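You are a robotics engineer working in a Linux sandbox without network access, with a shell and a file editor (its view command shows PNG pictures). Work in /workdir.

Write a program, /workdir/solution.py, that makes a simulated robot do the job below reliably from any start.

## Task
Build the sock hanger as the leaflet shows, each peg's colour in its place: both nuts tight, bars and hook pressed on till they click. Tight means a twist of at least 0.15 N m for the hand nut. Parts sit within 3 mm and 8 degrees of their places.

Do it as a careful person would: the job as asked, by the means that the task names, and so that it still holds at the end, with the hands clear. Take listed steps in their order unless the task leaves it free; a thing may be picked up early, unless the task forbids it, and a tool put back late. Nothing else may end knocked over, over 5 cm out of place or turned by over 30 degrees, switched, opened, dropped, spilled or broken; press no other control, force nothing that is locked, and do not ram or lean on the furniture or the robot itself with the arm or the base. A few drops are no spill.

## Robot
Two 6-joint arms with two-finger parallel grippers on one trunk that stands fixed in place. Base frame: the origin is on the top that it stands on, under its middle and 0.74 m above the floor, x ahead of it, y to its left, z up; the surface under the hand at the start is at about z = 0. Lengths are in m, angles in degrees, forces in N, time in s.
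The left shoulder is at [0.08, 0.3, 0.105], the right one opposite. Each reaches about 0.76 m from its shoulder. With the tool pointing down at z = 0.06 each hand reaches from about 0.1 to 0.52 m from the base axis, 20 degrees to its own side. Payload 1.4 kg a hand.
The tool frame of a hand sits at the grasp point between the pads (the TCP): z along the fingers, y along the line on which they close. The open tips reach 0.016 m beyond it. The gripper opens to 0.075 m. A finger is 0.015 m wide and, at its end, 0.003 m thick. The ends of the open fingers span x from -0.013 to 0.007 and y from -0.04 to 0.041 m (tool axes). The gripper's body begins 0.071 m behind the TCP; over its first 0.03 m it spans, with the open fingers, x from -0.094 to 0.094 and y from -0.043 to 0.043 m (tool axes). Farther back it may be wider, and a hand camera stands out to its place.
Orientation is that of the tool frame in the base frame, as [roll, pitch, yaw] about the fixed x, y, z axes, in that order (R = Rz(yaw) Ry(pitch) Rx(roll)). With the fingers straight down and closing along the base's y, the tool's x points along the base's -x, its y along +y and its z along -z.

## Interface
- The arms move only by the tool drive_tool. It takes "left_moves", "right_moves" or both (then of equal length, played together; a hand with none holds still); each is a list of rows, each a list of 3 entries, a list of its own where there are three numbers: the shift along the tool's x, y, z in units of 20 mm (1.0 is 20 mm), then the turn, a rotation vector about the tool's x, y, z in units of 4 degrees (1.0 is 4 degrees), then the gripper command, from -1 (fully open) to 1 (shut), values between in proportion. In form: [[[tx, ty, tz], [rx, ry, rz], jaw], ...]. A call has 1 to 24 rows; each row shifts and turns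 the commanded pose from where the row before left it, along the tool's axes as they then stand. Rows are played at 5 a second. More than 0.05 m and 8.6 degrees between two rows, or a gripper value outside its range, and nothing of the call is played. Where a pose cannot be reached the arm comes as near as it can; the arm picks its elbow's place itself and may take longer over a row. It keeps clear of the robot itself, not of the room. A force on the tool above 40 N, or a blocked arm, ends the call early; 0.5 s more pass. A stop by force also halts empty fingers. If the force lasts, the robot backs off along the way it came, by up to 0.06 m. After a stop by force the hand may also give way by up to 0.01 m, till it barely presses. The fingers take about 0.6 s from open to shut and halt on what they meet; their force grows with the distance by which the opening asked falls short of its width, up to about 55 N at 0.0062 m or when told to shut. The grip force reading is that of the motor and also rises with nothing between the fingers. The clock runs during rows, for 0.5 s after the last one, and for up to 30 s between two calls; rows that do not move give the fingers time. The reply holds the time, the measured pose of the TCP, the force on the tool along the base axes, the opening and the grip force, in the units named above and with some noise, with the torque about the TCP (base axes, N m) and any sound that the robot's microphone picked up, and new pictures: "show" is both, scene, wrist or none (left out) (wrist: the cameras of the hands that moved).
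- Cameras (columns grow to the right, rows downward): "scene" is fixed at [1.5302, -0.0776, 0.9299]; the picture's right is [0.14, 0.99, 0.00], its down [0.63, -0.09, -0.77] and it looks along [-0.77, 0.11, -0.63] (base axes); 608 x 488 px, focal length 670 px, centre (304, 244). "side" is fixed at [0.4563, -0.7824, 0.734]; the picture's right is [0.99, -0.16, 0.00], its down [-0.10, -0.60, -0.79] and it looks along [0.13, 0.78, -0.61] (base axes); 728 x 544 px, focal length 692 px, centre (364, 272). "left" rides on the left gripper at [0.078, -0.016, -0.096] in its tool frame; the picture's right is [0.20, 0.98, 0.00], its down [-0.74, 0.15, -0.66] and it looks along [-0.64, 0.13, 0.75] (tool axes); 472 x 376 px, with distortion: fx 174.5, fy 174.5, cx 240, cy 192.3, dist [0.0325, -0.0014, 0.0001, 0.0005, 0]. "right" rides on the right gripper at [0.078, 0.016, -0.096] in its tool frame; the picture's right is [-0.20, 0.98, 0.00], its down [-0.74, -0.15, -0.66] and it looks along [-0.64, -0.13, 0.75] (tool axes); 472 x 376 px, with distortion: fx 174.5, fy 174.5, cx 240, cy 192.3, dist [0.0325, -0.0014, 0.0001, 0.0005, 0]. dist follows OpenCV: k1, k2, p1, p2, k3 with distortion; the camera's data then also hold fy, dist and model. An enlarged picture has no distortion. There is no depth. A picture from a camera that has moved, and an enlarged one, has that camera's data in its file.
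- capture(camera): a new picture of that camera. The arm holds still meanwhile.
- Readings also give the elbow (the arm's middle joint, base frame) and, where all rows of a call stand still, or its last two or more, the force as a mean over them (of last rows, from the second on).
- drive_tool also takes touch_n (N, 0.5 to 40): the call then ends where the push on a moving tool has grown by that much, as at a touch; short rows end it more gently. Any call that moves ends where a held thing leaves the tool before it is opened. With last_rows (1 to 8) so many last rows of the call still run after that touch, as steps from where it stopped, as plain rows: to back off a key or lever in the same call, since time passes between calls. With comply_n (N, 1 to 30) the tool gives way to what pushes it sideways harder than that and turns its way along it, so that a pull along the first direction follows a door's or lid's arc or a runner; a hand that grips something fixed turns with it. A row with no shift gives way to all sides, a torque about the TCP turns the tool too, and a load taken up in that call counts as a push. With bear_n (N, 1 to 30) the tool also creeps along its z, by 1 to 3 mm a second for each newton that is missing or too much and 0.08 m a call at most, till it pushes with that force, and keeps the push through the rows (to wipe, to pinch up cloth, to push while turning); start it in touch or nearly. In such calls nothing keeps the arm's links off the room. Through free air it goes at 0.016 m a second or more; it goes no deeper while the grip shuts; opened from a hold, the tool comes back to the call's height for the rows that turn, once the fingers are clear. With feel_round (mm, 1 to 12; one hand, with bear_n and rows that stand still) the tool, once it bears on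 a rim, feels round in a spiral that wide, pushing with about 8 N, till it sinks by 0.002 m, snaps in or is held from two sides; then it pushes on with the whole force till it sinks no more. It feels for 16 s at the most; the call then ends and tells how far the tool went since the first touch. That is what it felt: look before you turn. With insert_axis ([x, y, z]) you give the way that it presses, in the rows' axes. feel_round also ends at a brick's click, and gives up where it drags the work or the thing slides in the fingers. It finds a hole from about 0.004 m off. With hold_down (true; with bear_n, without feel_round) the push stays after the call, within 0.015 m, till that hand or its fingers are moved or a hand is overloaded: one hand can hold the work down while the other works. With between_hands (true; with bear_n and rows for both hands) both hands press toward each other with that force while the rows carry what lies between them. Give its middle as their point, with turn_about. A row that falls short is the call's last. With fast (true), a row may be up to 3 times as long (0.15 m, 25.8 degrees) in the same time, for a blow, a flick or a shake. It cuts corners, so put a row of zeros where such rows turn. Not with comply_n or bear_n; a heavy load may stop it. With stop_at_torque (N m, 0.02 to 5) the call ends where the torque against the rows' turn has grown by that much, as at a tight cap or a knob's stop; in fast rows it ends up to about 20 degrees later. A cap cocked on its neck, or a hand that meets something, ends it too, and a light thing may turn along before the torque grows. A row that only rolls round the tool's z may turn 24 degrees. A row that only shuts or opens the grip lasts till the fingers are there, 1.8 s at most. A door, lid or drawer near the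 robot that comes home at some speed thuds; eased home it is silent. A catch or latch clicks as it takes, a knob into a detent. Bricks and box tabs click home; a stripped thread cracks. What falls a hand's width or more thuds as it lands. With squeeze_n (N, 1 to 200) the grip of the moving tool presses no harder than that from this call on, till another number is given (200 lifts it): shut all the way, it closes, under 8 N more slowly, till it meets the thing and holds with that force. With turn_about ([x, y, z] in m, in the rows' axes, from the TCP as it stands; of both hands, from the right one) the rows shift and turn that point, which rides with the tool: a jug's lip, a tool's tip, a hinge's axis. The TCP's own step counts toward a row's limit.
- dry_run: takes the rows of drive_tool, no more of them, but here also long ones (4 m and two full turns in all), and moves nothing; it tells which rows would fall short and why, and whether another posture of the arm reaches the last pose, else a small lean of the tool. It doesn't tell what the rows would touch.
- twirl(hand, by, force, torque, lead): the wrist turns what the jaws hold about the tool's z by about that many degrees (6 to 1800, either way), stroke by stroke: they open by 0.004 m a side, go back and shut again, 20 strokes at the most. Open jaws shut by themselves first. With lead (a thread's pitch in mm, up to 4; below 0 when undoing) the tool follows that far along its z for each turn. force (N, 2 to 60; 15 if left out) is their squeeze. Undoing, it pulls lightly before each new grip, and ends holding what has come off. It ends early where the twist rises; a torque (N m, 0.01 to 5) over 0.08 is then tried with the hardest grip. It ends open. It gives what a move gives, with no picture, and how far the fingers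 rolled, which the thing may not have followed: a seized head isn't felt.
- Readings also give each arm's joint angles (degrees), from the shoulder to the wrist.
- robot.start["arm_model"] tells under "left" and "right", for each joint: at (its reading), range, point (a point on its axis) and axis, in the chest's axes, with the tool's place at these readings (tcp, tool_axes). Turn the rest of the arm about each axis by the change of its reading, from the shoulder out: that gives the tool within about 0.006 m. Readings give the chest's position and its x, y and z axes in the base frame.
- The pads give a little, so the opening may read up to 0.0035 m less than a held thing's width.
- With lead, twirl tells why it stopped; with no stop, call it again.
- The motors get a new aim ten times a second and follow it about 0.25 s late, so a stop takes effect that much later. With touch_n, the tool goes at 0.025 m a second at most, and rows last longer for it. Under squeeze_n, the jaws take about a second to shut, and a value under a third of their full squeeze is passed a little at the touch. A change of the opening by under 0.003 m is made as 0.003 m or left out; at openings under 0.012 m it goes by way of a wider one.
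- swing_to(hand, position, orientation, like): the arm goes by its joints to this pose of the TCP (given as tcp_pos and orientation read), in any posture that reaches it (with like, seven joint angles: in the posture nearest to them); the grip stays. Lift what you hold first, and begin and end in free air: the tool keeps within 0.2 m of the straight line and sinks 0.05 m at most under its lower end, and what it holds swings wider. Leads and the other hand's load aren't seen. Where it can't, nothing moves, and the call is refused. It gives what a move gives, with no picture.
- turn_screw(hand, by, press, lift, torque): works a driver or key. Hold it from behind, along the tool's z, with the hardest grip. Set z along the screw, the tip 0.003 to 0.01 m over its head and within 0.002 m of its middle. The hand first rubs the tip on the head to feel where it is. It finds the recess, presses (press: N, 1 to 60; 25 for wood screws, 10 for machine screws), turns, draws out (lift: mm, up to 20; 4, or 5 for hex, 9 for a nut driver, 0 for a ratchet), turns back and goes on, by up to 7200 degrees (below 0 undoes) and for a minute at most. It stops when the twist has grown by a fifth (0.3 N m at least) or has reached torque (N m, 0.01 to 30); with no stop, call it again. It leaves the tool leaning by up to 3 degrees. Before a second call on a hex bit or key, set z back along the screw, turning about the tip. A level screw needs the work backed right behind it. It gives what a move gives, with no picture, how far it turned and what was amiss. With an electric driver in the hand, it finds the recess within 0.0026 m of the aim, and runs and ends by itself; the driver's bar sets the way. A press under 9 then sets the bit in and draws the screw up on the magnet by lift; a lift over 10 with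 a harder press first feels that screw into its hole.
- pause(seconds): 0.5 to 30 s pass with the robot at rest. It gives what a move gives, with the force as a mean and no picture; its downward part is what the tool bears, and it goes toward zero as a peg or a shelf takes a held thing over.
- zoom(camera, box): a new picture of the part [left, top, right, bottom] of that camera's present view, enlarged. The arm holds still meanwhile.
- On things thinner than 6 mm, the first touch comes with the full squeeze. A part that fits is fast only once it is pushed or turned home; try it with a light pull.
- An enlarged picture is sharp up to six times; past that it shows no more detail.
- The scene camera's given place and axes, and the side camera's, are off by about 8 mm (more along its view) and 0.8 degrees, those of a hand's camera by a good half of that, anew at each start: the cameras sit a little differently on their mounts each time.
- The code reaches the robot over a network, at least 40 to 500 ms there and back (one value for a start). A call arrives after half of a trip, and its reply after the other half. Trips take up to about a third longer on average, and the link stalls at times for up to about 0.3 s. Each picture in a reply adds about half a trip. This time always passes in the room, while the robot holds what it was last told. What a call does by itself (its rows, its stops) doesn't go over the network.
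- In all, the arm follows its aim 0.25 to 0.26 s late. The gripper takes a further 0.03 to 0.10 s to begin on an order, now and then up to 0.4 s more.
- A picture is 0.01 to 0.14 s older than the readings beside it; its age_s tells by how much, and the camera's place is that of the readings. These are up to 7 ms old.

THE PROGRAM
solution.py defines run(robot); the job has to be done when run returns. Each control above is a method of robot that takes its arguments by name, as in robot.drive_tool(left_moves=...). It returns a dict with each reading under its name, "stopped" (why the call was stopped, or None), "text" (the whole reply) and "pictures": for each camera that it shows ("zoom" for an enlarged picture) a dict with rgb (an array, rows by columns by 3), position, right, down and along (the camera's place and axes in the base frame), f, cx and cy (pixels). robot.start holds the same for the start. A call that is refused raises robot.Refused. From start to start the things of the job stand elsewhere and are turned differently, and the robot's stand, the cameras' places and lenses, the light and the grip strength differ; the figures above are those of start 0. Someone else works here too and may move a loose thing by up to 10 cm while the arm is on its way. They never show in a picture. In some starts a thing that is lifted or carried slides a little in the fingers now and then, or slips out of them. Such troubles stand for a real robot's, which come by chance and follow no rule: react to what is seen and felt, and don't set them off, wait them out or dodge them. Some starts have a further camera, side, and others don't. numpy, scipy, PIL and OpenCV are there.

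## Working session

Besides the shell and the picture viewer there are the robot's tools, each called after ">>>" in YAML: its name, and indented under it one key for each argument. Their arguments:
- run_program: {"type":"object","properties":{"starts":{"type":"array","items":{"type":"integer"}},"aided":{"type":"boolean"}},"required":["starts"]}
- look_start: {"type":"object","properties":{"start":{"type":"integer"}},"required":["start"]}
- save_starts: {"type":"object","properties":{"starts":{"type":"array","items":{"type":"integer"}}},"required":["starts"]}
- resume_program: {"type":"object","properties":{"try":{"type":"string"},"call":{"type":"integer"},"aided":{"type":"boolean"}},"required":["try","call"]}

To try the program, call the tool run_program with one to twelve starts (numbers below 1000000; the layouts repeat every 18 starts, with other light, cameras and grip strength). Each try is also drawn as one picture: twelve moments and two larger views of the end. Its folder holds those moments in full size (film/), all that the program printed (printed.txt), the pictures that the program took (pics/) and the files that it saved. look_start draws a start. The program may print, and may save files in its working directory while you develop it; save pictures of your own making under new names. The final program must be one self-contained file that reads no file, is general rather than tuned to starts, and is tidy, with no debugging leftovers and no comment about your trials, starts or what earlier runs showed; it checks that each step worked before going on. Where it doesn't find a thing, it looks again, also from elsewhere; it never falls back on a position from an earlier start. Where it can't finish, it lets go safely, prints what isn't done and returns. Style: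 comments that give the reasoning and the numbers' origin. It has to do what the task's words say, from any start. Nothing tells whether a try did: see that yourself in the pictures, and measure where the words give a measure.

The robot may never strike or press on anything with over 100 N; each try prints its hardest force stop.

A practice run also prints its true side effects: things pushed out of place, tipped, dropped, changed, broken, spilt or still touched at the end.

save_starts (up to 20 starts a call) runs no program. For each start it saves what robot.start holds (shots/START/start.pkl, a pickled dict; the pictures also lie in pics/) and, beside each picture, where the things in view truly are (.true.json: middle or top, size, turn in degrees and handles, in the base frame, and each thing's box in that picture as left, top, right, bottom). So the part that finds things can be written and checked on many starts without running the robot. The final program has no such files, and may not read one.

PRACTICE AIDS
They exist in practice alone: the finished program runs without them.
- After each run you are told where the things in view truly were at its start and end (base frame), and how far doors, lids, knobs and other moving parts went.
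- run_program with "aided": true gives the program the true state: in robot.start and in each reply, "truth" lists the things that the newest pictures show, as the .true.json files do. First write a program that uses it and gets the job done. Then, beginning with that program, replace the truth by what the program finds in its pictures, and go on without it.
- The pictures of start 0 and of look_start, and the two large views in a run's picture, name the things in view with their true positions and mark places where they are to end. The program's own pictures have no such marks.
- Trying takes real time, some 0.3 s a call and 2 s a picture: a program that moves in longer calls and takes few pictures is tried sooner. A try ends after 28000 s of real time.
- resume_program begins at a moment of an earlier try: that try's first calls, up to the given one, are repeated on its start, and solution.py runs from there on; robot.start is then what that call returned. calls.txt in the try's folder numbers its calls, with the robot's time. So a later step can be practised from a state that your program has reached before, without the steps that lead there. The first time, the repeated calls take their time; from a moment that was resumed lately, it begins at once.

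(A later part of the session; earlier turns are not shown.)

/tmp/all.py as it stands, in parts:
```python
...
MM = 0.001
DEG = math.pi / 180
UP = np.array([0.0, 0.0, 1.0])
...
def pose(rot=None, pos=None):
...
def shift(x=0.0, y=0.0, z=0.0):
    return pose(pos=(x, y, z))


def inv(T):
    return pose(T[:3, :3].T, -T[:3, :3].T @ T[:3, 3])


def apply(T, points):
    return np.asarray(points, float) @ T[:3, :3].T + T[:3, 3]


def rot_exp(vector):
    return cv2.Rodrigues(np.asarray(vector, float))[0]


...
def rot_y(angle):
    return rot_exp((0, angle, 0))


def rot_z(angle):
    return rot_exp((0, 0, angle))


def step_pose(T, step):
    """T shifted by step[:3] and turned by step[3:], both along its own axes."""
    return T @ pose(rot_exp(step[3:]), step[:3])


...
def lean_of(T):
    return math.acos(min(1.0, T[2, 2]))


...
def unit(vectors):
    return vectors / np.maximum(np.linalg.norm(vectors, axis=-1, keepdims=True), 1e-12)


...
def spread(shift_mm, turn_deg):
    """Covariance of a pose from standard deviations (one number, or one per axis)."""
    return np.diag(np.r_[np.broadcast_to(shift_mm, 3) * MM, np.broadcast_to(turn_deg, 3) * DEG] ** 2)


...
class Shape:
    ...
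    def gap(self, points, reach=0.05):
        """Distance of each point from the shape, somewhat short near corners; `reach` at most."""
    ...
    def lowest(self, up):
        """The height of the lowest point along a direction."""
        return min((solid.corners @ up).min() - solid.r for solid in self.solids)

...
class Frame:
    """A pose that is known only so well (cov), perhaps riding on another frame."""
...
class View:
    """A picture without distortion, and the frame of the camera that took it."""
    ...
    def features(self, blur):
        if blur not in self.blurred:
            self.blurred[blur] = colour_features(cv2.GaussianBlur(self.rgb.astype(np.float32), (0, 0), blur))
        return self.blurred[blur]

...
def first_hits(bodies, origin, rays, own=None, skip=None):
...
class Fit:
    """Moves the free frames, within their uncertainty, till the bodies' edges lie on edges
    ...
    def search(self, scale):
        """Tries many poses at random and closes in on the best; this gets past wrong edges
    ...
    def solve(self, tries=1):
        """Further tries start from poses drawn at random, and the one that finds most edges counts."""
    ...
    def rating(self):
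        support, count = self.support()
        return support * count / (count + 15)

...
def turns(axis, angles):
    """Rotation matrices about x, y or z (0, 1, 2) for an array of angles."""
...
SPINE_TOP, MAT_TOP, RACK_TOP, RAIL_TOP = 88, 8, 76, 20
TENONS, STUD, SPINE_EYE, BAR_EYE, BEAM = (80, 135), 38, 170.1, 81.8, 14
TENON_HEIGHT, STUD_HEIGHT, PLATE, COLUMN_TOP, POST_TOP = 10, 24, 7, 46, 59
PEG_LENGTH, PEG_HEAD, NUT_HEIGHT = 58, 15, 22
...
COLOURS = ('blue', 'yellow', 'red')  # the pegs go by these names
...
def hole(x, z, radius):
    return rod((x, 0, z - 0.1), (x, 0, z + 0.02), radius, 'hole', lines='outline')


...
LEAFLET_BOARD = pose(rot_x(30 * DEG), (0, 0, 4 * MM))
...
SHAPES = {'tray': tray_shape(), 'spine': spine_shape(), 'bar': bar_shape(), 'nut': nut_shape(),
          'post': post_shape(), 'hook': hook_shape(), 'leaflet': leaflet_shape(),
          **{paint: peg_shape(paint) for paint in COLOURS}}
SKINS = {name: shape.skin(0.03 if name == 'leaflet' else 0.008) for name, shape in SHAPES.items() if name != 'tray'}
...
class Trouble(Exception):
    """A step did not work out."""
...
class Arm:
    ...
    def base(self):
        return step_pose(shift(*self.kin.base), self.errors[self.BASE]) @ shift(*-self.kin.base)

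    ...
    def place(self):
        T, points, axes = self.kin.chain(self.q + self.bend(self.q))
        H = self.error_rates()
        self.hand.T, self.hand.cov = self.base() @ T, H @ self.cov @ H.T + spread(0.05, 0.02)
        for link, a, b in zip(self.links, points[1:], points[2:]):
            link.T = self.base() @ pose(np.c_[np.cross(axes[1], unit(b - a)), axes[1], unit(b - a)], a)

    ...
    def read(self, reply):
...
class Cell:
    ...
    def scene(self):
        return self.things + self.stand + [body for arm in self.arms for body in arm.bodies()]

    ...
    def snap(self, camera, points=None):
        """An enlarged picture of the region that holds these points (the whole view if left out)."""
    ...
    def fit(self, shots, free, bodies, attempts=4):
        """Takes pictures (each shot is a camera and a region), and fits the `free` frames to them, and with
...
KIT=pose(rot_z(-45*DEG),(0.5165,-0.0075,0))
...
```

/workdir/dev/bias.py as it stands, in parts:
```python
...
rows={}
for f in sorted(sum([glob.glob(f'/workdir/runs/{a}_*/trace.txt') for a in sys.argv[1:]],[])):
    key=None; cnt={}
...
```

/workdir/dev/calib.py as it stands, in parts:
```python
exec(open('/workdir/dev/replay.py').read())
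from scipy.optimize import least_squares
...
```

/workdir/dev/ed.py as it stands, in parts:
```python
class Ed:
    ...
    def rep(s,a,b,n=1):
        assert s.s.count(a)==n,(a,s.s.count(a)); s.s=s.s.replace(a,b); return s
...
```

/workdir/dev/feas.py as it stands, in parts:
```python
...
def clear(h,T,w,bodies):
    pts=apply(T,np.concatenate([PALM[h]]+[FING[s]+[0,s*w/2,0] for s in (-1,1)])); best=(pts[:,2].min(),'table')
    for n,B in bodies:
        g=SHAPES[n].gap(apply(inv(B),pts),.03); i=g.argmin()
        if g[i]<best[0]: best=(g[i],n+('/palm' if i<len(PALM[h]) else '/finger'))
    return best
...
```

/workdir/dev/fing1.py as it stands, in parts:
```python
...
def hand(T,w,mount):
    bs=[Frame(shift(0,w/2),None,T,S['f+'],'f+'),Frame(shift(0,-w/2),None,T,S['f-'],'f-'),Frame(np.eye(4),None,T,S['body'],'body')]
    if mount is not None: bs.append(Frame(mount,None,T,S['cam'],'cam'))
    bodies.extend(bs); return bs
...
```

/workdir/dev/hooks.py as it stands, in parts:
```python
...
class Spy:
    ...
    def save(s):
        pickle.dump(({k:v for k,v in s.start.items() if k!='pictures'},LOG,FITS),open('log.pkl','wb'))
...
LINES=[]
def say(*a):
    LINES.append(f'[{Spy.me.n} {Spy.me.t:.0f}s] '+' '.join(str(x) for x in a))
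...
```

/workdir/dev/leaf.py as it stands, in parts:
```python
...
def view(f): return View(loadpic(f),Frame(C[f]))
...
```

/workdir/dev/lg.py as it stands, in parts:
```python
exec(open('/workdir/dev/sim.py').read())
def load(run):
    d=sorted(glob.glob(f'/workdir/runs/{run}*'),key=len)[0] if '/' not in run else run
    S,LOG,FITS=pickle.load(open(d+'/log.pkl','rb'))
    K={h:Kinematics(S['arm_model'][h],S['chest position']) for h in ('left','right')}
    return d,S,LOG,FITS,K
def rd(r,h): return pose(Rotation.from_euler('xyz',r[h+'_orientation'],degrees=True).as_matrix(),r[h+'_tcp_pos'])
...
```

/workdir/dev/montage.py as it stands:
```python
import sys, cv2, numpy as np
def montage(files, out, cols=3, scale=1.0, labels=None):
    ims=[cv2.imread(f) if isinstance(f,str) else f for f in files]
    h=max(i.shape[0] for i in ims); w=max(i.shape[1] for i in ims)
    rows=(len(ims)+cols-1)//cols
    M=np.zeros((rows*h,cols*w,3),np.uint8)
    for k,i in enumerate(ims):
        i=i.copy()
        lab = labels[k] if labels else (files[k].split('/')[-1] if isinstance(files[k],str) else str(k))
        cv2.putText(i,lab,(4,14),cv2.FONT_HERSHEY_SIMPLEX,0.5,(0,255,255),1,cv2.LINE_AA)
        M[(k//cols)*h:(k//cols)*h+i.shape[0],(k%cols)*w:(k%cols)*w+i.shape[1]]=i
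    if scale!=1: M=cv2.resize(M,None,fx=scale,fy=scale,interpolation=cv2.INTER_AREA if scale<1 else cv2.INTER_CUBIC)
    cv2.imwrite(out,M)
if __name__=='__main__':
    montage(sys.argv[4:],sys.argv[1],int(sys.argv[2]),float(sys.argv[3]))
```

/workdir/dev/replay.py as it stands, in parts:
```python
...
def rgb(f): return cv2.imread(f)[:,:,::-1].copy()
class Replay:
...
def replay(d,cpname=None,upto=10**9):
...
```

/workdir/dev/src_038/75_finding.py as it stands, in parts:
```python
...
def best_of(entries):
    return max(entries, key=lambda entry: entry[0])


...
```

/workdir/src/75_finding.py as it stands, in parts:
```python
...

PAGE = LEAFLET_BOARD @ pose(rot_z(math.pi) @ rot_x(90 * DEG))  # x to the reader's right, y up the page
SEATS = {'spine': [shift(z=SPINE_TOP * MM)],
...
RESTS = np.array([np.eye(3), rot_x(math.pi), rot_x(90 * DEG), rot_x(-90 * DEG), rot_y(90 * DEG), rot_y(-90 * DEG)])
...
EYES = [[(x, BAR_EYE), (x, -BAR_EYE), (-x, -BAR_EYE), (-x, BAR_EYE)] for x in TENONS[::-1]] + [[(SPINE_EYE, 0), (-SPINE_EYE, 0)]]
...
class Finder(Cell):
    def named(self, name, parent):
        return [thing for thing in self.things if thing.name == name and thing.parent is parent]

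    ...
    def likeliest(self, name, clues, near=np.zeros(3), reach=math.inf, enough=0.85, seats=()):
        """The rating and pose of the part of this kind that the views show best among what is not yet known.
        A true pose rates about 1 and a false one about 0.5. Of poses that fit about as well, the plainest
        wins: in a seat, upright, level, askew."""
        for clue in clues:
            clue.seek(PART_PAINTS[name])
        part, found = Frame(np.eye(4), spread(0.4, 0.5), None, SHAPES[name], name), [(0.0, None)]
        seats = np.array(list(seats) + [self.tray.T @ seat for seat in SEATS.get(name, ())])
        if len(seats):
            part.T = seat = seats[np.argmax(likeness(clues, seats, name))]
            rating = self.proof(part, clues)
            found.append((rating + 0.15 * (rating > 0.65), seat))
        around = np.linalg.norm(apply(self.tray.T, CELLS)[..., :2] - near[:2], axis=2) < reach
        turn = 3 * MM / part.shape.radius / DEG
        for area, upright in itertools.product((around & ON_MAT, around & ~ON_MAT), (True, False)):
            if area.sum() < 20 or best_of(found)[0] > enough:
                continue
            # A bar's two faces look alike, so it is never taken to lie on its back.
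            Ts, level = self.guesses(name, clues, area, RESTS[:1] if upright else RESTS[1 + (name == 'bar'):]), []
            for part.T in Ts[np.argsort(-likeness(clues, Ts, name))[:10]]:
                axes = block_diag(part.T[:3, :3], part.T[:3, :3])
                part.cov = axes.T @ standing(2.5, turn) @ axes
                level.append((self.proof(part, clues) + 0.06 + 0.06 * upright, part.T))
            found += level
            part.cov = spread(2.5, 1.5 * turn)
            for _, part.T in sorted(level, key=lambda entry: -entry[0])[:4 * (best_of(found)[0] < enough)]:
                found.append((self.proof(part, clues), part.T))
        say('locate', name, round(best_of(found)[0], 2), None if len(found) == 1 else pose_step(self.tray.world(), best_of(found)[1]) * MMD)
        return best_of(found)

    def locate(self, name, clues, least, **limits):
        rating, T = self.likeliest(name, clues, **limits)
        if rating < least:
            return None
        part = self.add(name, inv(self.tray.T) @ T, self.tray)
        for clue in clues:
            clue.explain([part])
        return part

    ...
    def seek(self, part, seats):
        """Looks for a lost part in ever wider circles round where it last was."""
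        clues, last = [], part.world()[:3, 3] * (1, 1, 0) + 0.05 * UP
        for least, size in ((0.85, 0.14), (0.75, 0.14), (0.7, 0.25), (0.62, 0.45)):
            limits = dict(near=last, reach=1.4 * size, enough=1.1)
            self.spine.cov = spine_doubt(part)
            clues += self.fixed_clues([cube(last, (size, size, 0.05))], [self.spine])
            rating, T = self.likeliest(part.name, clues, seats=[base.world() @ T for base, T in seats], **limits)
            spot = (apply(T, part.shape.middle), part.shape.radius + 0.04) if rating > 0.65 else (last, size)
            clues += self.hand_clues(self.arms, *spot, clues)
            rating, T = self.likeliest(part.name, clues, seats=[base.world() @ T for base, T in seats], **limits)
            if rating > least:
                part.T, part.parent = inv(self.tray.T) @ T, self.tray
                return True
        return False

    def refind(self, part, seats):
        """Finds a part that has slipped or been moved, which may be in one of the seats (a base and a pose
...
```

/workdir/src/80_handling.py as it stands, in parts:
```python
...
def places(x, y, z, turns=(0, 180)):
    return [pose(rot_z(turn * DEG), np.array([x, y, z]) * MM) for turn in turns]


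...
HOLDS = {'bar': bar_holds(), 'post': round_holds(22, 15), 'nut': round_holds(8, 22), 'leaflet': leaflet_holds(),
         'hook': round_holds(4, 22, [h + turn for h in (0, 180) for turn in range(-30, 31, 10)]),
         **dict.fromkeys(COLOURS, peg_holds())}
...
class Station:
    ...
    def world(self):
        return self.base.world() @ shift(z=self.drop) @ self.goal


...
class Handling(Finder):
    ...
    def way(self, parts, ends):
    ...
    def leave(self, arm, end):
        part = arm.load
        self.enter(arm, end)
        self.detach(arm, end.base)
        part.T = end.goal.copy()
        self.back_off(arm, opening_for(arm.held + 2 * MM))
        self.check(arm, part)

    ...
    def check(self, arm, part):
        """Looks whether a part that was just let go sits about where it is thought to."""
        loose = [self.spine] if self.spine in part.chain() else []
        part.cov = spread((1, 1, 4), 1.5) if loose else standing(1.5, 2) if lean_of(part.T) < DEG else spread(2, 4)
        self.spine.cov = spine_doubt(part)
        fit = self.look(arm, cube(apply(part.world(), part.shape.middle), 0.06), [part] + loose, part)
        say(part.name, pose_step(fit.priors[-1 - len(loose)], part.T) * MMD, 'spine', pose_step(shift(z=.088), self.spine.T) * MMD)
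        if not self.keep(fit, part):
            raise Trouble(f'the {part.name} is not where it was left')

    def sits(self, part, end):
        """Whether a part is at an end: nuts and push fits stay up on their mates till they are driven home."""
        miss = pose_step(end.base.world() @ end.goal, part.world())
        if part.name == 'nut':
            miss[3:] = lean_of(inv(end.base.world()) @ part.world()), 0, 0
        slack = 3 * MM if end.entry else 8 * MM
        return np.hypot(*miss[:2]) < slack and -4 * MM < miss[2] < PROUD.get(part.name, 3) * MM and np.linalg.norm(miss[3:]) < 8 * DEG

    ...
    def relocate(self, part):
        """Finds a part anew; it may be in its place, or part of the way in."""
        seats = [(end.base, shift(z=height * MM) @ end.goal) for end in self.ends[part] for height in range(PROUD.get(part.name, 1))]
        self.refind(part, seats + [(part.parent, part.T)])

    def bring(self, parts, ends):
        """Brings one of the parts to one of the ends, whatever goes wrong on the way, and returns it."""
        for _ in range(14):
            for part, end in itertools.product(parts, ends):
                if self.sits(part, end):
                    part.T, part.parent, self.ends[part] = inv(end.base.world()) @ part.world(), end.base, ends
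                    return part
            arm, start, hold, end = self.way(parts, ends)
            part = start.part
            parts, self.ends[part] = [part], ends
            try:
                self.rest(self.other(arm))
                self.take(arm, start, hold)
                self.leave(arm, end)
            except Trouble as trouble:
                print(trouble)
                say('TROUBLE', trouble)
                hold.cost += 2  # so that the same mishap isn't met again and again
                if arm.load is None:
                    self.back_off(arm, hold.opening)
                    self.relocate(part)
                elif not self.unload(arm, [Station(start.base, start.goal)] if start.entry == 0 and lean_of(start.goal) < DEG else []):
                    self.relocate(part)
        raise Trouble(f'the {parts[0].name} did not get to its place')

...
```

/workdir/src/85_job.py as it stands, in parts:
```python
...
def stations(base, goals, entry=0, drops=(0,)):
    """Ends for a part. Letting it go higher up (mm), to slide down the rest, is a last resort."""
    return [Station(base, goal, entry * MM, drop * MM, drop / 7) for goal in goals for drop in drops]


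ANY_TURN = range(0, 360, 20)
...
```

```bash
cd /workdir; cat > /tmp/p3.py <<'EOF'
import sys; sys.path.insert(0,'/workdir/dev')
from ed import Ed
e=Ed('src/75_finding.py')
e.rep('''PAGE = LEAFLET_BOARD''','''def bar_marks():
    """Patches on each long face of a bar, at the hub and at the eyes: the face's normal, nine points of the
    patch and then six on the shank beside it, and whether the patch is a hole."""
    for normal, y in itertools.product(turns(1, np.arange(4) * 90 * DEG)[:, :, 2], (-BAR_EYE, 0, BAR_EYE)):
        flank, across = abs(normal[0]) > 0.5, np.cross(normal, (0, 1, 0))
        depth, shank = ((9.85 if y else 8.5), 6.45) if flank else (BEAM / 2, BEAM / 2)
        rows = [(depth, y + k * (4 if y else 2)) for k in (-1, 0, 1)] + [(shank, 0.72 * y + k * (3 if y else 16)) for k in (-1, 1)]
        points = [out * normal + (0, along, BEAM / 2) + k * across for out, along in rows for k in (-2, 0, 2)]
        yield normal, np.array(points) * MM, not flank and (y != 0 or normal[2] < 0)


BAR_MARKS = list(bar_marks())
PAGE = LEAFLET_BOARD''')
e.rep('''    def locate(self, name''','''    def hole_merit(self, bar, view):
        """How well a view bears out a bar's holes, which differ from the faces round them by 0.2 or more."""
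        merit, T, eye = 0.0, bar.world(), view.eye.world()[:3, 3]
        others = [body for body in self.scene() + view.shades if body is not bar]
        for normal, points, holed in BAR_MARKS:
            sight, pixels = apply(T, points) - eye, view.pixels(apply(T, points))
            facing = -unit(sight[4]) @ T[:3, :3] @ normal
            if facing > 0.3 and np.all((pixels > 0) & (pixels < view.size)) and np.all(first_hits(others, eye, unit(sight))[0] > np.linalg.norm(sight, axis=1)):
                seen = cv2.remap(view.features(0.9), pixels[None].astype(np.float32), None, cv2.INTER_LINEAR)[0]
                contrast = np.median(np.linalg.norm(seen[:9] - np.median(seen[9:], 0), axis=1))
                HM.append((holed, round(facing, 2), round(float(contrast), 2)))
                merit += facing * min(contrast / 0.11 - 1, 1) * (1 if holed else -1)
        return merit

    def tell_roll(self, bar, views):
        """A bar's outline is much the same on whichever face it lies; its eyes and its socket tell which is up."""
        first, middle, found = bar.T, shift(z=BEAM / 2 * MM), []
        for quarter in range(4):
            bar.T, bar.cov = first @ middle @ pose(rot_y(quarter * 90 * DEG)) @ inv(middle), spread(1.5, (0.7, 3, 0.7))
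            edges = Fit(views, [bar], self.scene() + [bar], [bar]).solve().rating()
            merit = np.mean([self.hole_merit(bar, view) for view in views]) + 3 * edges
            found.append((merit, bar.T) if quarter else (merit + 0.15, first))
        say('roll', np.array([merit for merit, _ in found]))
        bar.T = best_of(found)[1]

    def locate(self, name''')
e.rep("            # A bar's two faces look alike, so it is never taken to lie on its back.\n","")
e.rep("RESTS[:1] if upright else RESTS[1 + (name == 'bar'):]","RESTS[:1] if upright else RESTS[1:]")
e.rep("""                part.T, part.parent = inv(self.tray.T) @ T, self.tray
                return True
""","""                part.T, part.parent = inv(self.tray.T) @ T, self.tray
                if part.name == 'bar':
                    self.tell_roll(part, [clue.view for clue in clues])
                return True
""")
e.save()
e=Ed('src/80_handling.py')
e.rep("""            raise Trouble(f'the {part.name} is not where it was left')
""","""            raise Trouble(f'the {part.name} is not where it was left')
        if part.name == 'bar' and part not in self.fast:
            self.tell_roll(part, fit.views)
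""")
e.save()
EOF
python3 /tmp/p3.py; cat dev/lg.py | head -40; echo "HM=[]" >> dev/hooks.py
cat > /tmp/t3.py <<'EOF'
exec(open('/workdir/dev/replay.py').read())
import sys
def test(run,sel,verbose=False):
    r=Replay(run); c=replay(run,'staged'); L=open(r.d+'/trace.txt').read().split('\n')
    for i,f in enumerate(r.fits):
        if not sel(i,f,L): continue
        views=[]
        for call,pic,W in f['views']: views.append(View(dict(pic,rgb=rgb(r.files[call])),Frame(W)))
        c.things=[Frame(W,None,None,SHAPES[n],n) for n,W,b,fr in f['bodies'] if n in SHAPES]
        bar=[t for t,(n,W,b,fr) in zip(c.things,[x for x in f['bodies'] if x[0] in SHAPES]) if fr and n=='bar'][0]
        for a in c.arms:
            q,H,M,w=f['arms'][a.side]; a.q=q; a.place(); a.hand.T=H
            for fi,s in zip(a.fingers,(-1,1)): fi.T=shift(y=s*w/2)
        HM.clear(); c.tell_roll(bar,views)
        print(run,f['n'],len(views),LINES[-1].split('roll')[1],'up',bar.T[2,:3].round(1))
        if verbose: print(HM)
def checks(i,f,L):
    k=[j for j,l in enumerate(L) if f'] fit {i} ' in l]
    return k and '] bar [' in L[k[0]+1] and f['n']<260
def loc(ns):
    def sel(i,f,L):
        k=[j for j,l in enumerate(L) if f'] fit {i} ' in l]
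        return f['n'] in ns and k and 'locate bar' in L[k[0]+1]
    return sel
if sys.argv[1]=='a':
    test('041_start1',loc((151,154,626,632,651,654)),True); test('041_start17',loc((162,168))); test('041_start0',loc((213,216))); test('041_start17',checks); test('041_start0',checks)
else:
    for s in (3,4,6,7,8,12,15,16): test(f'041_start{s}',checks)
EOF
export OMP_NUM_THREADS=1 OPENBLAS_NUM_THREADS=1; (python3 /tmp/t3.py b > /tmp/o1.txt 2>&1 &) ; python3 /tmp/t3.py a 2>&1 | sed 's/np.float64//g; s/np.//g' | cut -c1-420; sleep 25; cat /tmp/o1.txt
```

```text
exec(open('/workdir/dev/sim.py').read())
def load(run):
    d=sorted(glob.glob(f'/workdir/runs/{run}*'),key=len)[0] if '/' not in run else run
    S,LOG,FITS=pickle.load(open(d+'/log.pkl','rb'))
    K={h:Kinematics(S['arm_model'][h],S['chest position']) for h in ('left','right')}
    return d,S,LOG,FITS,K
def rd(r,h): return pose(Rotation.from_euler('xyz',r[h+'_orientation'],degrees=True).as_matrix(),r[h+'_tcp_pos'])
def picfiles(d,LOG):
    """call number -> zoom file"""
    fs=sorted(glob.glob(d+'/pics/*_zoom.png'),key=lambda f:int(os.path.basename(f).split('_')[0])); ns=[e[0] for e in LOG if e[1]=='zoom']
    return dict(zip(ns,fs[len(fs)-len(ns):]))
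ALL=dict(SHAPES,trunk=TRUNK_SHAPE,foot=FOOT_SHAPE)
def fitscene(F):
    out=[];nf=nl=0
    for name,T,shown,free in F['bodies']:
        if name=='finger': sh=FINGER_SHAPES[(-1,1)[nf%2]]; nf+=1
        elif name=='link': sh=LINK_SHAPES[nl%3]; nl+=1
        elif name=='palm': sh=palm_shape(pose(pos=(.078,0,-.096)))
        else: sh=ALL[name]
        b=Frame(T,None,None,sh,name); b.shown=shown; out.append(b)
    return out
def fitviews(d,LOG,F):
    pf=picfiles(d,LOG); return [View(loadpic(pf[call]),Frame(E)) for call,pic,E in F['views'] if call in pf]
def showfit(d,LOG,F,scale=1,only=None):
    S=fitscene(F); return [overlay(v,[b for b in S if (b.shown if only is None else b.name in only)],S,scale,5) for v in fitviews(d,LOG,F)]
def moves(LOG,K,h,lo=0,hi=1e9):
    prev=None
    for n,name,kw,r,note in LOG:
        if name=='zoom' or h+'_tcp_pos' not in r: continue
        T=rd(r,h); q=K[h].joints(T)
        if lo<=n<=hi and (kw.get('hand')==h or h+'_moves' in kw):
            s=f"{n} {name[:5]} q{q/DEG} kit{(inv(KIT)@T)[:3,3]*1e3}"
            if name=='swing_to':
                a=K[h].from_reading(kw['like']); s+=f" aim-prev{(a-prev)/DEG if prev is not None else ''} aim-q{(a-q)/DEG}"
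            print(s,r[h+'_wrist_force'])
        prev=q
041_start1 151 2  [0.25 0.14 0.   0.15] up [ 0. -0.  1.]
[]
041_start1 154 3  [0.26 0.   0.12 0.14] up [ 0. -0.  1.]
[]
041_start1 626 2  [ 2.36 -0.07  2.77  0.07] up [ 0.  0. -1.]
[(True, (0.9), 0.76), (False_, (0.88), 0.37), (True, (0.86), 0.16), (False, (0.4), 0.12), (False, (0.39), 0.33), (True, (0.79), 0.28), (False_, (0.77), 0.05), (True, (0.75), 0.2), (False, (0.33), 0.08), (False, (0.32), 0.27), (False, (0.31), 0.07), (False_, (0.37), 0.03), (True, (0.36), 0.3), (False, (0.9), 0.21), (False, (0.88), 0.16), (True, (0.31), 0.28), (False_, (0.3), 0.13), (False, (0.8), 0.32), (False, (0.78)
041_start1 632 3  [ 0.08  0.15 -0.14  0.14] up [-1. -0.  0.]
[(True, (0.91), 0.06), (False, (0.9), 0.06), (True, (0.91), 0.06), (False, (0.9), 0.06)]
041_start1 651 2  [ 2.43  1.19  2.1  -0.4 ] up [ 1. -0. -0.]
[(True, (0.36), 0.66), (False_, (0.36), 0.05), (True, (0.37), 0.03), (False, (0.87), 0.48), (False, (0.89), 0.0), (False, (0.91), 0.03), (True, (0.32), 0.54), (False_, (0.33), 0.11), (True, (0.34), 0.03), (False, (0.75), 0.45), (False, (0.77), 0.0), (False, (0.79), 0.0), (True, (0.87), 0.48), (False_, (0.88), 0.01), (True, (0.9), 0.03), (False, (0.37), 0.68), (False, (0.38), 0.22), (False, (0.39), 0.46), (True, (0.74
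041_start1 654 3  [0.3  0.12 0.39 0.25] up [1. 0. 0.]
[]
041_start17 162 2  [0.78 0.79 0.49 0.8 ] up [1. 0. 0.]
041_start17 168 3  [-0.    1.11 -0.04  1.14] up [ 1. -0.  0.]
041_start0 213 2  [ 0.32  1.24 -0.05  0.54] up [-1.   0.  -0.1]
041_start0 216 3  [-0.07  0.23  0.35  0.49] up [ 1.  0. -0.]
041_start17 109 2  [4.41 1.42 3.72 1.72] up [-0.  0.  1.]
041_start17 130 2  [4.3  1.57 3.59 1.93] up [ 0. -0.  1.]
041_start17 152 2  [1.2  3.56 0.88 3.55] up [-1.  0. -0.]
041_start0 132 2  [4.37 1.51 3.66 1.19] up [-0. -0.  1.]
041_start0 154 2  [4.14 1.54 3.41 1.4 ] up [-0. -0.  1.]
041_start0 179 2  [3.82 1.23 3.03 0.91] up [-0. -0.  1.]
041_start0 205 2  [0.05 0.28 1.12 1.11] up [-0.3 -0.  -0.9]
041_start3 100 2  [4.28 1.35 3.58 1.22] up [-0. -0.  1.]
041_start3 123 2  [4.19 1.18 3.4  1.08] up [ 0. -0.  1.]
041_start3 182 2  [4.3  1.49 3.57 1.56] up [ 0. -0.  1.]
041_start3 231 2  [4.22 1.48 3.45 1.53] up [ 0. -0.  1.]
041_start4 118 2  [4.16 1.51 3.48 1.29] up [-0.1 -0.   1. ]
041_start4 138 2  [4.33 1.57 3.6  1.79] up [-0.1 -0.   1. ]
041_start4 160 2  [4.48 1.74 3.88 1.99] up [ 0. -0.  1.]
041_start4 181 2  [4.45 1.96 3.68 1.81] up [ 0. -0.  1.]
041_start4 241 2  [4.64 1.09 3.94 1.09] up [0. 0. 1.]
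041_start4 243 2  [4.25 0.95 2.97 1.11] up [-0.1  0.   1. ]
041_start6 98 2  [4.05 1.72 3.26 1.9 ] up [ 0. -0.  1.]
041_start6 121 2  [4.26 1.86 3.42 1.65] up [-0.  0.  1.]
041_start6 142 2  [4.18 1.84 3.36 1.75] up [-0.  0.  1.]
041_start6 178 2  [4.3  1.05 3.38 1.04] up [ 0. -0.  1.]
041_start6 246 2  [3.75 0.79 3.3  0.72] up [ 0. -0.  1.]
041_start6 248 2  [5.42 1.69 3.94 1.92] up [-0.1 -0.   1. ]
041_start7 115 2  [4.25 1.19 3.57 1.  ] up [-0. -0.  1.]
041_start7 135 2  [4.09 1.15 3.4  1.03] up [-0.  0.  1.]
041_start7 157 2  [4.2  1.47 3.37 1.56] up [ 0. -0.  1.]
041_start8 109 2  [3.7  0.46 3.58 0.33] up [-0.  0.  1.]
041_start8 129 2  [3.72 2.02 2.88 1.62] up [-0.  0.  1.]
041_start8 149 2  [3.97 1.14 3.31 1.27] up [-0.  0.  1.]
041_start8 197 2  [3.97 1.14 3.3  1.12] up [ 0. -0.  1.]
041_start8 219 2  [3.92 1.22 3.18 1.35] up [-0.  0.  1.]
041_start12 97 2  [4.19 1.49 3.48 1.29] up [ 0. -0.  1.]
041_start12 118 2  [4.11 1.16 3.45 1.42] up [ 0. -0.  1.]
041_start12 139 2  [4.19 1.28 3.37 1.38] up [ 0. -0.  1.]
041_start12 160 2  [4.15 1.15 3.39 1.08] up [-0.  0.  1.]
041_start12 216 2  [4.45 0.82 3.62 0.86] up [0. 0. 1.]
041_start12 218 2  [4.3  1.46 3.08 1.48] up [0. 0. 1.]
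041_start15 134 2  [4.2  1.27 3.62 1.35] up [-0. -0.  1.]
041_start15 157 2  [4.23 1.51 3.43 1.46] up [ 0. -0.  1.]
041_start15 180 2  [4.24 1.55 3.39 1.41] up [ 0. -0.  1.]
041_start15 219 2  [4.19 1.22 3.33 1.38] up [-0.  0.  1.]
041_start16 104 2  [3.41 1.4  3.25 1.02] up [ 0. -0.  1.]
041_start16 127 2  [4.29 1.99 3.56 1.77] up [0.1 0.  1. ]
041_start16 172 2  [4.   1.9  3.23 2.17] up [-0.1 -0.   1. ]
041_start16 205 2  [3.99 1.92 3.12 2.07] up [-0.1 -0.   1. ]
041_start16 258 2  [4.39 1.01 3.87 1.61] up [-0. -0.  1.]
```

```bash
cd /workdir; cat > /tmp/p4.py <<'EOF'
import sys; sys.path.insert(0,'/workdir/dev')
from ed import Ed
e=Ed('src/75_finding.py')
e.rep("""        first, middle, found = bar.T, shift(z=BEAM / 2 * MM), []
""","""        first, middle, found = bar.T, shift(z=BEAM / 2 * MM), []
        views = views + [self.snap(camera, apply(bar.world(), bar.shape.corners)) for camera in self.fixed]
""")
e.rep("""            merit = np.mean([self.hole_merit(bar, view) for view in views]) + 3 * edges
            found.append((merit, bar.T) if quarter else (merit + 0.15, first))
""","""            merit = sum(self.hole_merit(bar, view) for view in views) + 6 * edges
            found.append((merit, bar.T) if quarter else (merit + 0.5 * (lean_of(first) < DEG), first))
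""")
e.rep("""                if part.name == 'bar':
""","""                if part.name == 'bar' and not any(np.allclose(T, base.world() @ seat) for base, seat in seats if base is self.spine):
""")
e.save()
e=Ed('src/80_handling.py')
e.rep("""        if part.name == 'bar' and part not in self.fast:
            self.tell_roll(part, fit.views)
""","")
e.rep("""                self.leave(arm, end)
            except Trouble as trouble:
""","""                self.leave(arm, end)
                if hold not in HOLDS[part.name] or (end in ends and not self.sits(part, end)):
                    self.relocate(part)  # it may have toppled either way
            except Trouble as trouble:
""")
e.save()
EOF
python3 /tmp/p4.py
cat > /tmp/t3.py <<'EOF'
exec(open('/workdir/dev/replay.py').read())
import sys,re
def test(run,ns,verbose=False):
    r=Replay(run); c=replay(run,'staged'); L=open(r.d+'/trace.txt').read().split('\n'); c.fixed=[]
    for j,l in enumerate(L):
        m=re.match(r'\[(\d+) \d+s\] locate bar \S+ \[(.*)\]',l)
        if not m or int(m[1]) not in ns: continue
        f=r.fits[int(re.search(r'fit (\d+)',L[j-1])[1])]
        views=[View(dict(pic,rgb=rgb(r.files[call])),Frame(W)) for call,pic,W in f['views']]
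        c.things=[Frame(W,None,None,SHAPES[n],n) for n,W,b,fr in f['bodies'] if n in SHAPES]
        bar=c.things[-1]; bar.T=step_pose(c.things[0].T,np.array(m[2].split(),float)/MMD)
        for a in c.arms:
            q,H,M,w=f['arms'][a.side]; a.q=q; a.place(); a.hand.T=H
            for fi,s in zip(a.fingers,(-1,1)): fi.T=shift(y=s*w/2)
        HM.clear(); c.tell_roll(bar,views)
        print(run,f['n'],len(views),LINES[-1].split('roll')[1],'up',bar.T[2,:3].round(1))
        if verbose: print([(int(a),float(b),c) for a,b,c in HM])
test('041_start1',(151,154,626,632,651,654)); test('041_start17',(162,168)); test('041_start0',(213,216)); test('041_start16',range(100,200)); test('041_start7',range(100,200));test('041_start5',range(100,300)); test('041_start15',range(100,300))
EOF
export OMP_NUM_THREADS=1 OPENBLAS_NUM_THREADS=1; python3 /tmp/t3.py a 2>&1 | cut -c1-420
```

```text
041_start1 151 2  [ 9.33  1.22 12.07 -0.7 ] up [-0.   0.1 -1. ]
041_start1 154 3  [ 9.28  0.81 12.03 -0.75] up [-0.  0. -1.]
041_start1 626 2  [ 9.14 -0.63 11.96  1.16] up [ 0. -0. -1.]
041_start1 632 3  [ 9.11 -0.62 11.93  0.  ] up [ 0. -0. -1.]
041_start1 651 2  [11.37 -1.   10.2   1.78] up [-1.  0. -0.]
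041_start1 654 3  [10.19 -0.93 11.27  1.78] up [ 1. -0. -0.]
041_start17 162 2  [ 2.61 10.71 -0.38 12.45] up [1. 0. 0.]
041_start17 168 3  [ 2.02 11.75 -1.65 13.53] up [1. 0. 0.]
041_start0 213 2  [ 2.28 10.87 -0.64 10.26] up [-1. -0. -0.]
041_start0 216 3  [ 2.05 11.01 -0.81 11.44] up [ 1.  0. -0.]
041_start16 147 2  [10.6   2.04  6.94  2.01] up [ 0. -0.  1.]
041_start16 150 3  [11.42  2.24  7.8   1.23] up [ 0. -0.  1.]
041_start7 173 2  [9.87 0.71 7.55 0.74] up [0.2 0.1 1. ]
041_start7 179 3  [10.01  0.53  7.6   0.48] up [-0.2 -0.1  1. ]
041_start7 196 2  [10.08  1.23  7.04  1.13] up [-0.2 -0.1  1. ]
041_start7 199 3  [10.26  1.26  7.17  1.12] up [-0.2 -0.1  1. ]
041_start5 163 2  [4.68 0.85 8.16 0.8 ] up [-0.  -0.1 -1. ]
041_start5 166 3  [5.59 0.14 8.95 1.34] up [ 0.   0.1 -1. ]
```

```bash
cd /workdir; cat > dev/right.py <<'EOF'
"""right.py NAME N [seed]: plans for parts fallen at random (no physics)"""
exec(open('/workdir/dev/replay.py').read())
import sys
name,N=sys.argv[1],int(sys.argv[2]); rng=np.random.default_rng(int(sys.argv[3]) if len(sys.argv)>3 else 0)
CP={'bar':'staged','post':'bars','nut':'post','blue':'nut2','yellow':'blue','red':'yellow','hook':'back'}[name]
def ends_for(c):
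    if name=='bar': return stations(c.spine,places(-135,0,0),TENON_HEIGHT,[3])
    if name=='post': return stations(c.spine, places(0, 0, 0), STUD_HEIGHT, [1])
    if name=='nut': return stations(c.spine, places(STUD, 0, PLATE, ANY_TURN), STUD_HEIGHT - PLATE, [10])
    if name=='hook': return stations(c.spine, places(0, 0, COLUMN_TOP, [0]), POST_TOP - COLUMN_TOP, [5])
    x,y=EYES[COLOURS.index(name)][rng.integers(4 if name!='red' else 2)]; base,goals=c.spine,places(x,0,0)
    if y: base=min(c.bars,key=lambda b:abs(b.T[0,3]-x*MM)); goals=places(0,y*np.sign(base.T[0,0]),BEAM)
    return stations(base,goals,PEG_LENGTH,(4,11,18,25))
R={'bar':[1,4,5],'post':[2,3,4],'nut':[1,2,2,2],'hook':[2,3]}.get(name,[4,5,4,5,2,3])
X={'bar':(-150,260),'post':(-330,30),'nut':(-60,60),'hook':(-340,30)}.get(name,(-210,180))
def lay(rot,x,y): return pose(rot,(x,y,MAT_TOP*MM-SHAPES[name].lowest(rot[2])))
for k in range(N):
    c=replay('041_start%d'%rng.choice([4,6,7,12,15,16]),CP); p=min(c.named(name,c.tray),key=lambda t:t.T[0,3]) if name=='bar' else c.named(name,c.tray)[0]; ends=ends_for(c)
    for _ in range(1000):
        r=rng.choice(R); yaw=rng.uniform(0,360); T=lay(rot_z(yaw*DEG)@RESTS[r],rng.uniform(*X)*MM,rng.uniform(-.11,.11))
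        if min(t.shape.gap(apply(inv(t.world())@c.tray.T@T@shift(),SKINS[name])+0*UP).min() for t in c.things if t not in (p,c.tray))>1*MM and c.tray.shape.gap(apply(shift(z=.004)@T,SKINS[name])).min()>1*MM: break
    p.T=T; out=f'{name} rest{r} at {T[:2,3]*1e3} yaw {yaw:.0f}:'; t0=time.process_time()
    for leg in range(7):
        try: arm,start,hold,end=c.way([p],ends)
        except Trouble as t: out+=' FAIL'; break
        p.T,p.parent=end.goal.copy(),end.base; out+=f' {arm.side[0]}{LINES[-1].split()[4]}>{lean_of(p.world())/DEG:.0f}'
        if end in ends: out+=' OK'; break
        if end.cost>=40:
            up=p.T[2,:3]; i=np.argmax(RESTS[:,2]@up); ax=np.cross(RESTS[i][2],up)
            p.T=lay(p.T[:3,:3]@rot_exp(unit(ax)*math.asin(np.linalg.norm(ax))),*p.T[:2,3]); out+=f'~{lean_of(p.T)/DEG:.0f}'
    print(out,'cpu%.0f'%(time.process_time()-t0),flush=True)
EOF
export OMP_NUM_THREADS=1 OPENBLAS_NUM_THREADS=1; (timeout 500 python3 dev/right.py blue 14 > /tmp/o1.txt 2>&1 &) ; timeout 500 python3 dev/right.py bar 12; sleep 5; cat /tmp/o1.txt
```

```text
blue rest5 at [-203.55   68.92] yaw 15: FAIL cpu1
blue rest3 at [74.5  9.6] yaw 218: FAIL cpu1
blue rest5 at [ 124.39 -102.61] yaw 1: FAIL cpu2Traceback (most recent call last):
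  File "/workdir/dev/right.py", line 24, in <module>
    try: arm,start,hold,end=c.way([p],ends)
                            ~~~~~^^^^^^^^^^
  File "/tmp/all.py", line 2072, in way
    way = self.righting(part, ends)
  File "/tmp/all.py", line 2058, in righting
    toppling, lying = (rot_exp(axis * angle) @ T[:3, :3] for angle in (min(55 * DEG, lean_of(T)), lean_of(T) - 90 * DEG))
                                                                                     ~~~~~~~^^^
  File "/tmp/all.py", line 78, in lean_of
    return math.acos(min(1.0, T[2, 2]))
           ~~~~~~~~~^^^^^^^^^^^^^^^^^^^
ValueError: math domain error
```

```bash
cd /workdir; sed -i 's/return math.acos(min(1.0, T\[2, 2\]))/return math.acos(np.clip(T[2, 2], -1, 1))/' src/10_math.py
export OMP_NUM_THREADS=1 OPENBLAS_NUM_THREADS=1; (timeout 500 python3 dev/right.py blue 30 > /tmp/o1.txt 2>&1 &) ; timeout 500 python3 dev/right.py bar 14; sleep 5; cat /tmp/o1.txt;  grep -v "\] fit " runs/041_start4/trace.txt | grep -A22 "blue slipped" | grep "locate\|plan\|TROUBLE" | cut -c1-330; grep -i "red" runs/038_start3/printed.txt | head -5
```

```text
bar rest1 at [98.72 50.49] yaw 329: FAIL cpu2
bar rest4 at [-136.23   50.52] yaw 309: l27.4>90 r16.7>90 r5.3>0 OK cpu8
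bar rest4 at [-99.04  37.54] yaw 10: l21.1>90 r6.0>0 OK cpu5
bar rest4 at [  7.31 109.39] yaw 222: FAIL cpu2
bar rest5 at [49.19 85.69] yaw 112: l166.1>90 r150.7>0 OK cpu7
bar rest5 at [-11.46 -23.84] yaw 214: l7.9>0 OK cpu2
bar rest5 at [105.51 -91.52] yaw 82: r220.5>90 r211.2>0 OK cpu9
bar rest4 at [125.52 -66.11] yaw 108: r5.3>0 OK cpu2
bar rest5 at [104.29 108.92] yaw 153: FAIL cpu2
bar rest5 at [160.67  -0.57] yaw 166: FAIL cpu2
bar rest4 at [20.01 51.59] yaw 283: FAIL cpu2
bar rest5 at [-102.88   50.38] yaw 336: FAIL cpu3
bar rest5 at [-143.97   80.  ] yaw 348: l35.8>90 l21.4>90 r6.0>0 OK cpu8
bar rest5 at [160.76   2.81] yaw 6: r5.4>0 OK cpu2
blue rest5 at [-203.55   68.92] yaw 15: FAIL cpu1
blue rest3 at [74.5  9.6] yaw 218: FAIL cpu1
blue rest5 at [ 124.39 -102.61] yaw 1: FAIL cpu2
blue rest4 at [-198.96  -82.66] yaw 152: FAIL cpu2
blue rest2 at [ 30.   -25.59] yaw 233: FAIL cpu2
blue rest2 at [43.68 41.46] yaw 247: FAIL cpu1
blue rest4 at [71.38  5.58] yaw 49: l50.4>90 l25.9>90 l11.2>5 OK cpu11
blue rest4 at [-84.47  20.75] yaw 206: FAIL cpu1
blue rest2 at [-121.41   27.1 ] yaw 320: FAIL cpu1
blue rest4 at [ 96.97 -57.34] yaw 300: FAIL cpu1
blue rest4 at [-151.39  -10.93] yaw 121: FAIL cpu2
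blue rest2 at [-189.71  -21.  ] yaw 83: FAIL cpu2
blue rest3 at [-93.51  37.84] yaw 209: l52.7>90 l41.2>35~0 l3.3>2 OK cpu7
blue rest5 at [-67.61 -86.79] yaw 339: r19.5>90 l4.7>3 OK cpu4
blue rest2 at [162.29  -0.02] yaw 159: FAIL cpu1
blue rest4 at [178.09  98.77] yaw 223: FAIL cpu1
blue rest3 at [-3.57 62.87] yaw 179: FAIL cpu1
blue rest4 at [67.35 95.05] yaw 264: FAIL cpu1
blue rest4 at [ 167.49 -106.76] yaw 334: r82.6>35~0 l16.1>1 OK cpu3
blue rest3 at [163.31 -77.27] yaw 353: r28.8>90 l19.6>90 l11.3>0 l11.2>0 OK cpu8
blue rest4 at [-22.8  -58.88] yaw 296: r19.2>90 l4.6>1 OK cpu3
blue rest5 at [-194.2    51.04] yaw 335: FAIL cpu2
blue rest5 at [  70.5  -106.48] yaw 10: r20.0>90 l5.1>1 OK cpu3
[750 1171s] TROUBLE the blue slipped from the fingers
[759 1175s] locate blue 1.19 [-228.   92.   76.    0.    0.    0.]
[762 1181s] locate blue 1.19 [-228.   92.   76.    0.    0.    0.]
[762 1181s] plan blue 3.1 256 [('left', [-228.0, 92.0, 76.0], (41, 89), 80), ('left', [-136.0, 82.0, 106.0], (41, 86), 47)]
[789 1209s] plan yellow 6.8 252 [('left', [-272.0, 46.0, 76.0], (77, -1), 139), ('left', [81.0, 85.0, 100.0], (80, -3), 69)]
the red slipped from the fingers
```

```bash
cd /workdir; cat > /tmp/t4.py <<'EOF'
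exec(open('/workdir/dev/lg.py').read())
for run,n in (('032_start3',94),('038_start3',858),('041_start16',138),('041_start4',750),('041_start4',41),('039_start1',42)):
    d,S,LOG,FF,K=load(run); print(run,n)
    rows=[e for e in LOG if n-7<=e[0]<=n and e[1]!='zoom']
    for k,name,kw,r,note in rows[-4:]:
        h='left' if ('left_moves' in kw or kw.get('hand')=='left') else 'right'
        print('  ',k,name,len(kw.get(h+'_moves',[])),r['time'],((inv(KIT)@rd(r,h))[:3,3]*1e3).round(),r[h+'_grip_width'],str(r['stopped'])[:40])
EOF
python3 /tmp/t4.py; grep -n '"red\|red peg\|peg' runs/038_start3/printed.txt | head -3; ls runs/038_start3; python3 - <<'EOF'
import glob,cv2
fs=sorted(glob.glob('/workdir/runs/038_start3/film/*')); print(fs[-3:])
EOF
```

```text
032_start3 94
   91 swing_to 0 119.9 [258. -35.  49.] 0.0269 None
   92 drive_tool 1 121.0 [258. -35.  47.] 0.011 None
   93 drive_tool 2 122.0 [256. -36.  55.] 0.011 None
   94 drive_tool 15 124.0 [196. -14. 134.] 0.0 stopped in row 5 (right hand): the held 
038_start3 858
   854 drive_tool 3 1199.3 [-286.  -58.  117.] 0.0281 None
   856 swing_to 0 1200.5 [-292.  -59.  114.] 0.0281 None
   857 drive_tool 1 1201.5 [-292.  -59.  113.] 0.012 None
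   858 drive_tool 5 1203.3 [-289.  -61.  175.] 0.0 stopped in row 5 (right hand): the held 
041_start16 138
   135 swing_to 0 187.7 [301. -90.  38.] 0.0338 None
   136 drive_tool 1 188.7 [301. -91.  38.] 0.0182 None
   137 drive_tool 2 189.7 [302. -91.  46.] 0.0182 None
   138 drive_tool 12 191.7 [249. -74. 136.] 0.0 stopped in row 5 (right hand): the held 
041_start4 750
   747 swing_to 0 1166.2 [-230.   79.  102.] 0.0272 None
   748 drive_tool 1 1168.1 [-231.   80.  102.] 0.0126 None
   749 drive_tool 3 1169.4 [-231.   80.  118.] 0.0126 None
   750 drive_tool 3 1171.3 [-231.   81.  137.] 0.0 stopped in row 3 (left hand): the held t
041_start4 41
   36 drive_tool 6 64.3 [ -82. -312.  270.] 0.0445 None
   37 drive_tool 1 65.4 [ -82. -311.  270.] 0.0027 None
   38 drive_tool 6 67.3 [ -82. -311.  301.] 0.0027 None
   41 drive_tool 24 72.5 [-118. -273.  408.] 0.0 stopped in row 6 (left hand): the held t
039_start1 42
   37 swing_to 0 68.7 [ -63. -333.  265.] 0.0449 None
   38 drive_tool 1 70.2 [ -64. -333.  263.] 0.0027 None
   39 drive_tool 8 72.7 [ -64. -331.  294.] 0.0027 None
   42 drive_tool 24 79.0 [ -85. -275.  381.] 0.0 stopped in row 5 (left hand): the held t
calls.txt
cp_back.pkl
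cp_bars.pkl
cp_blue.pkl
cp_loose.pkl
cp_nut1.pkl
cp_nut2.pkl
cp_parked.pkl
cp_post.pkl
cp_read.pkl
cp_ready.pkl
cp_red.pkl
cp_staged.pkl
cp_yellow.pkl
film
film.png
log.pkl
pics
printed.txt
solution.py
trace.txt
['/workdir/runs/038_start3/film/09_1039s.png', '/workdir/runs/038_start3/film/10_1277s.png', '/workdir/runs/038_start3/film/11_1444s.png']
```

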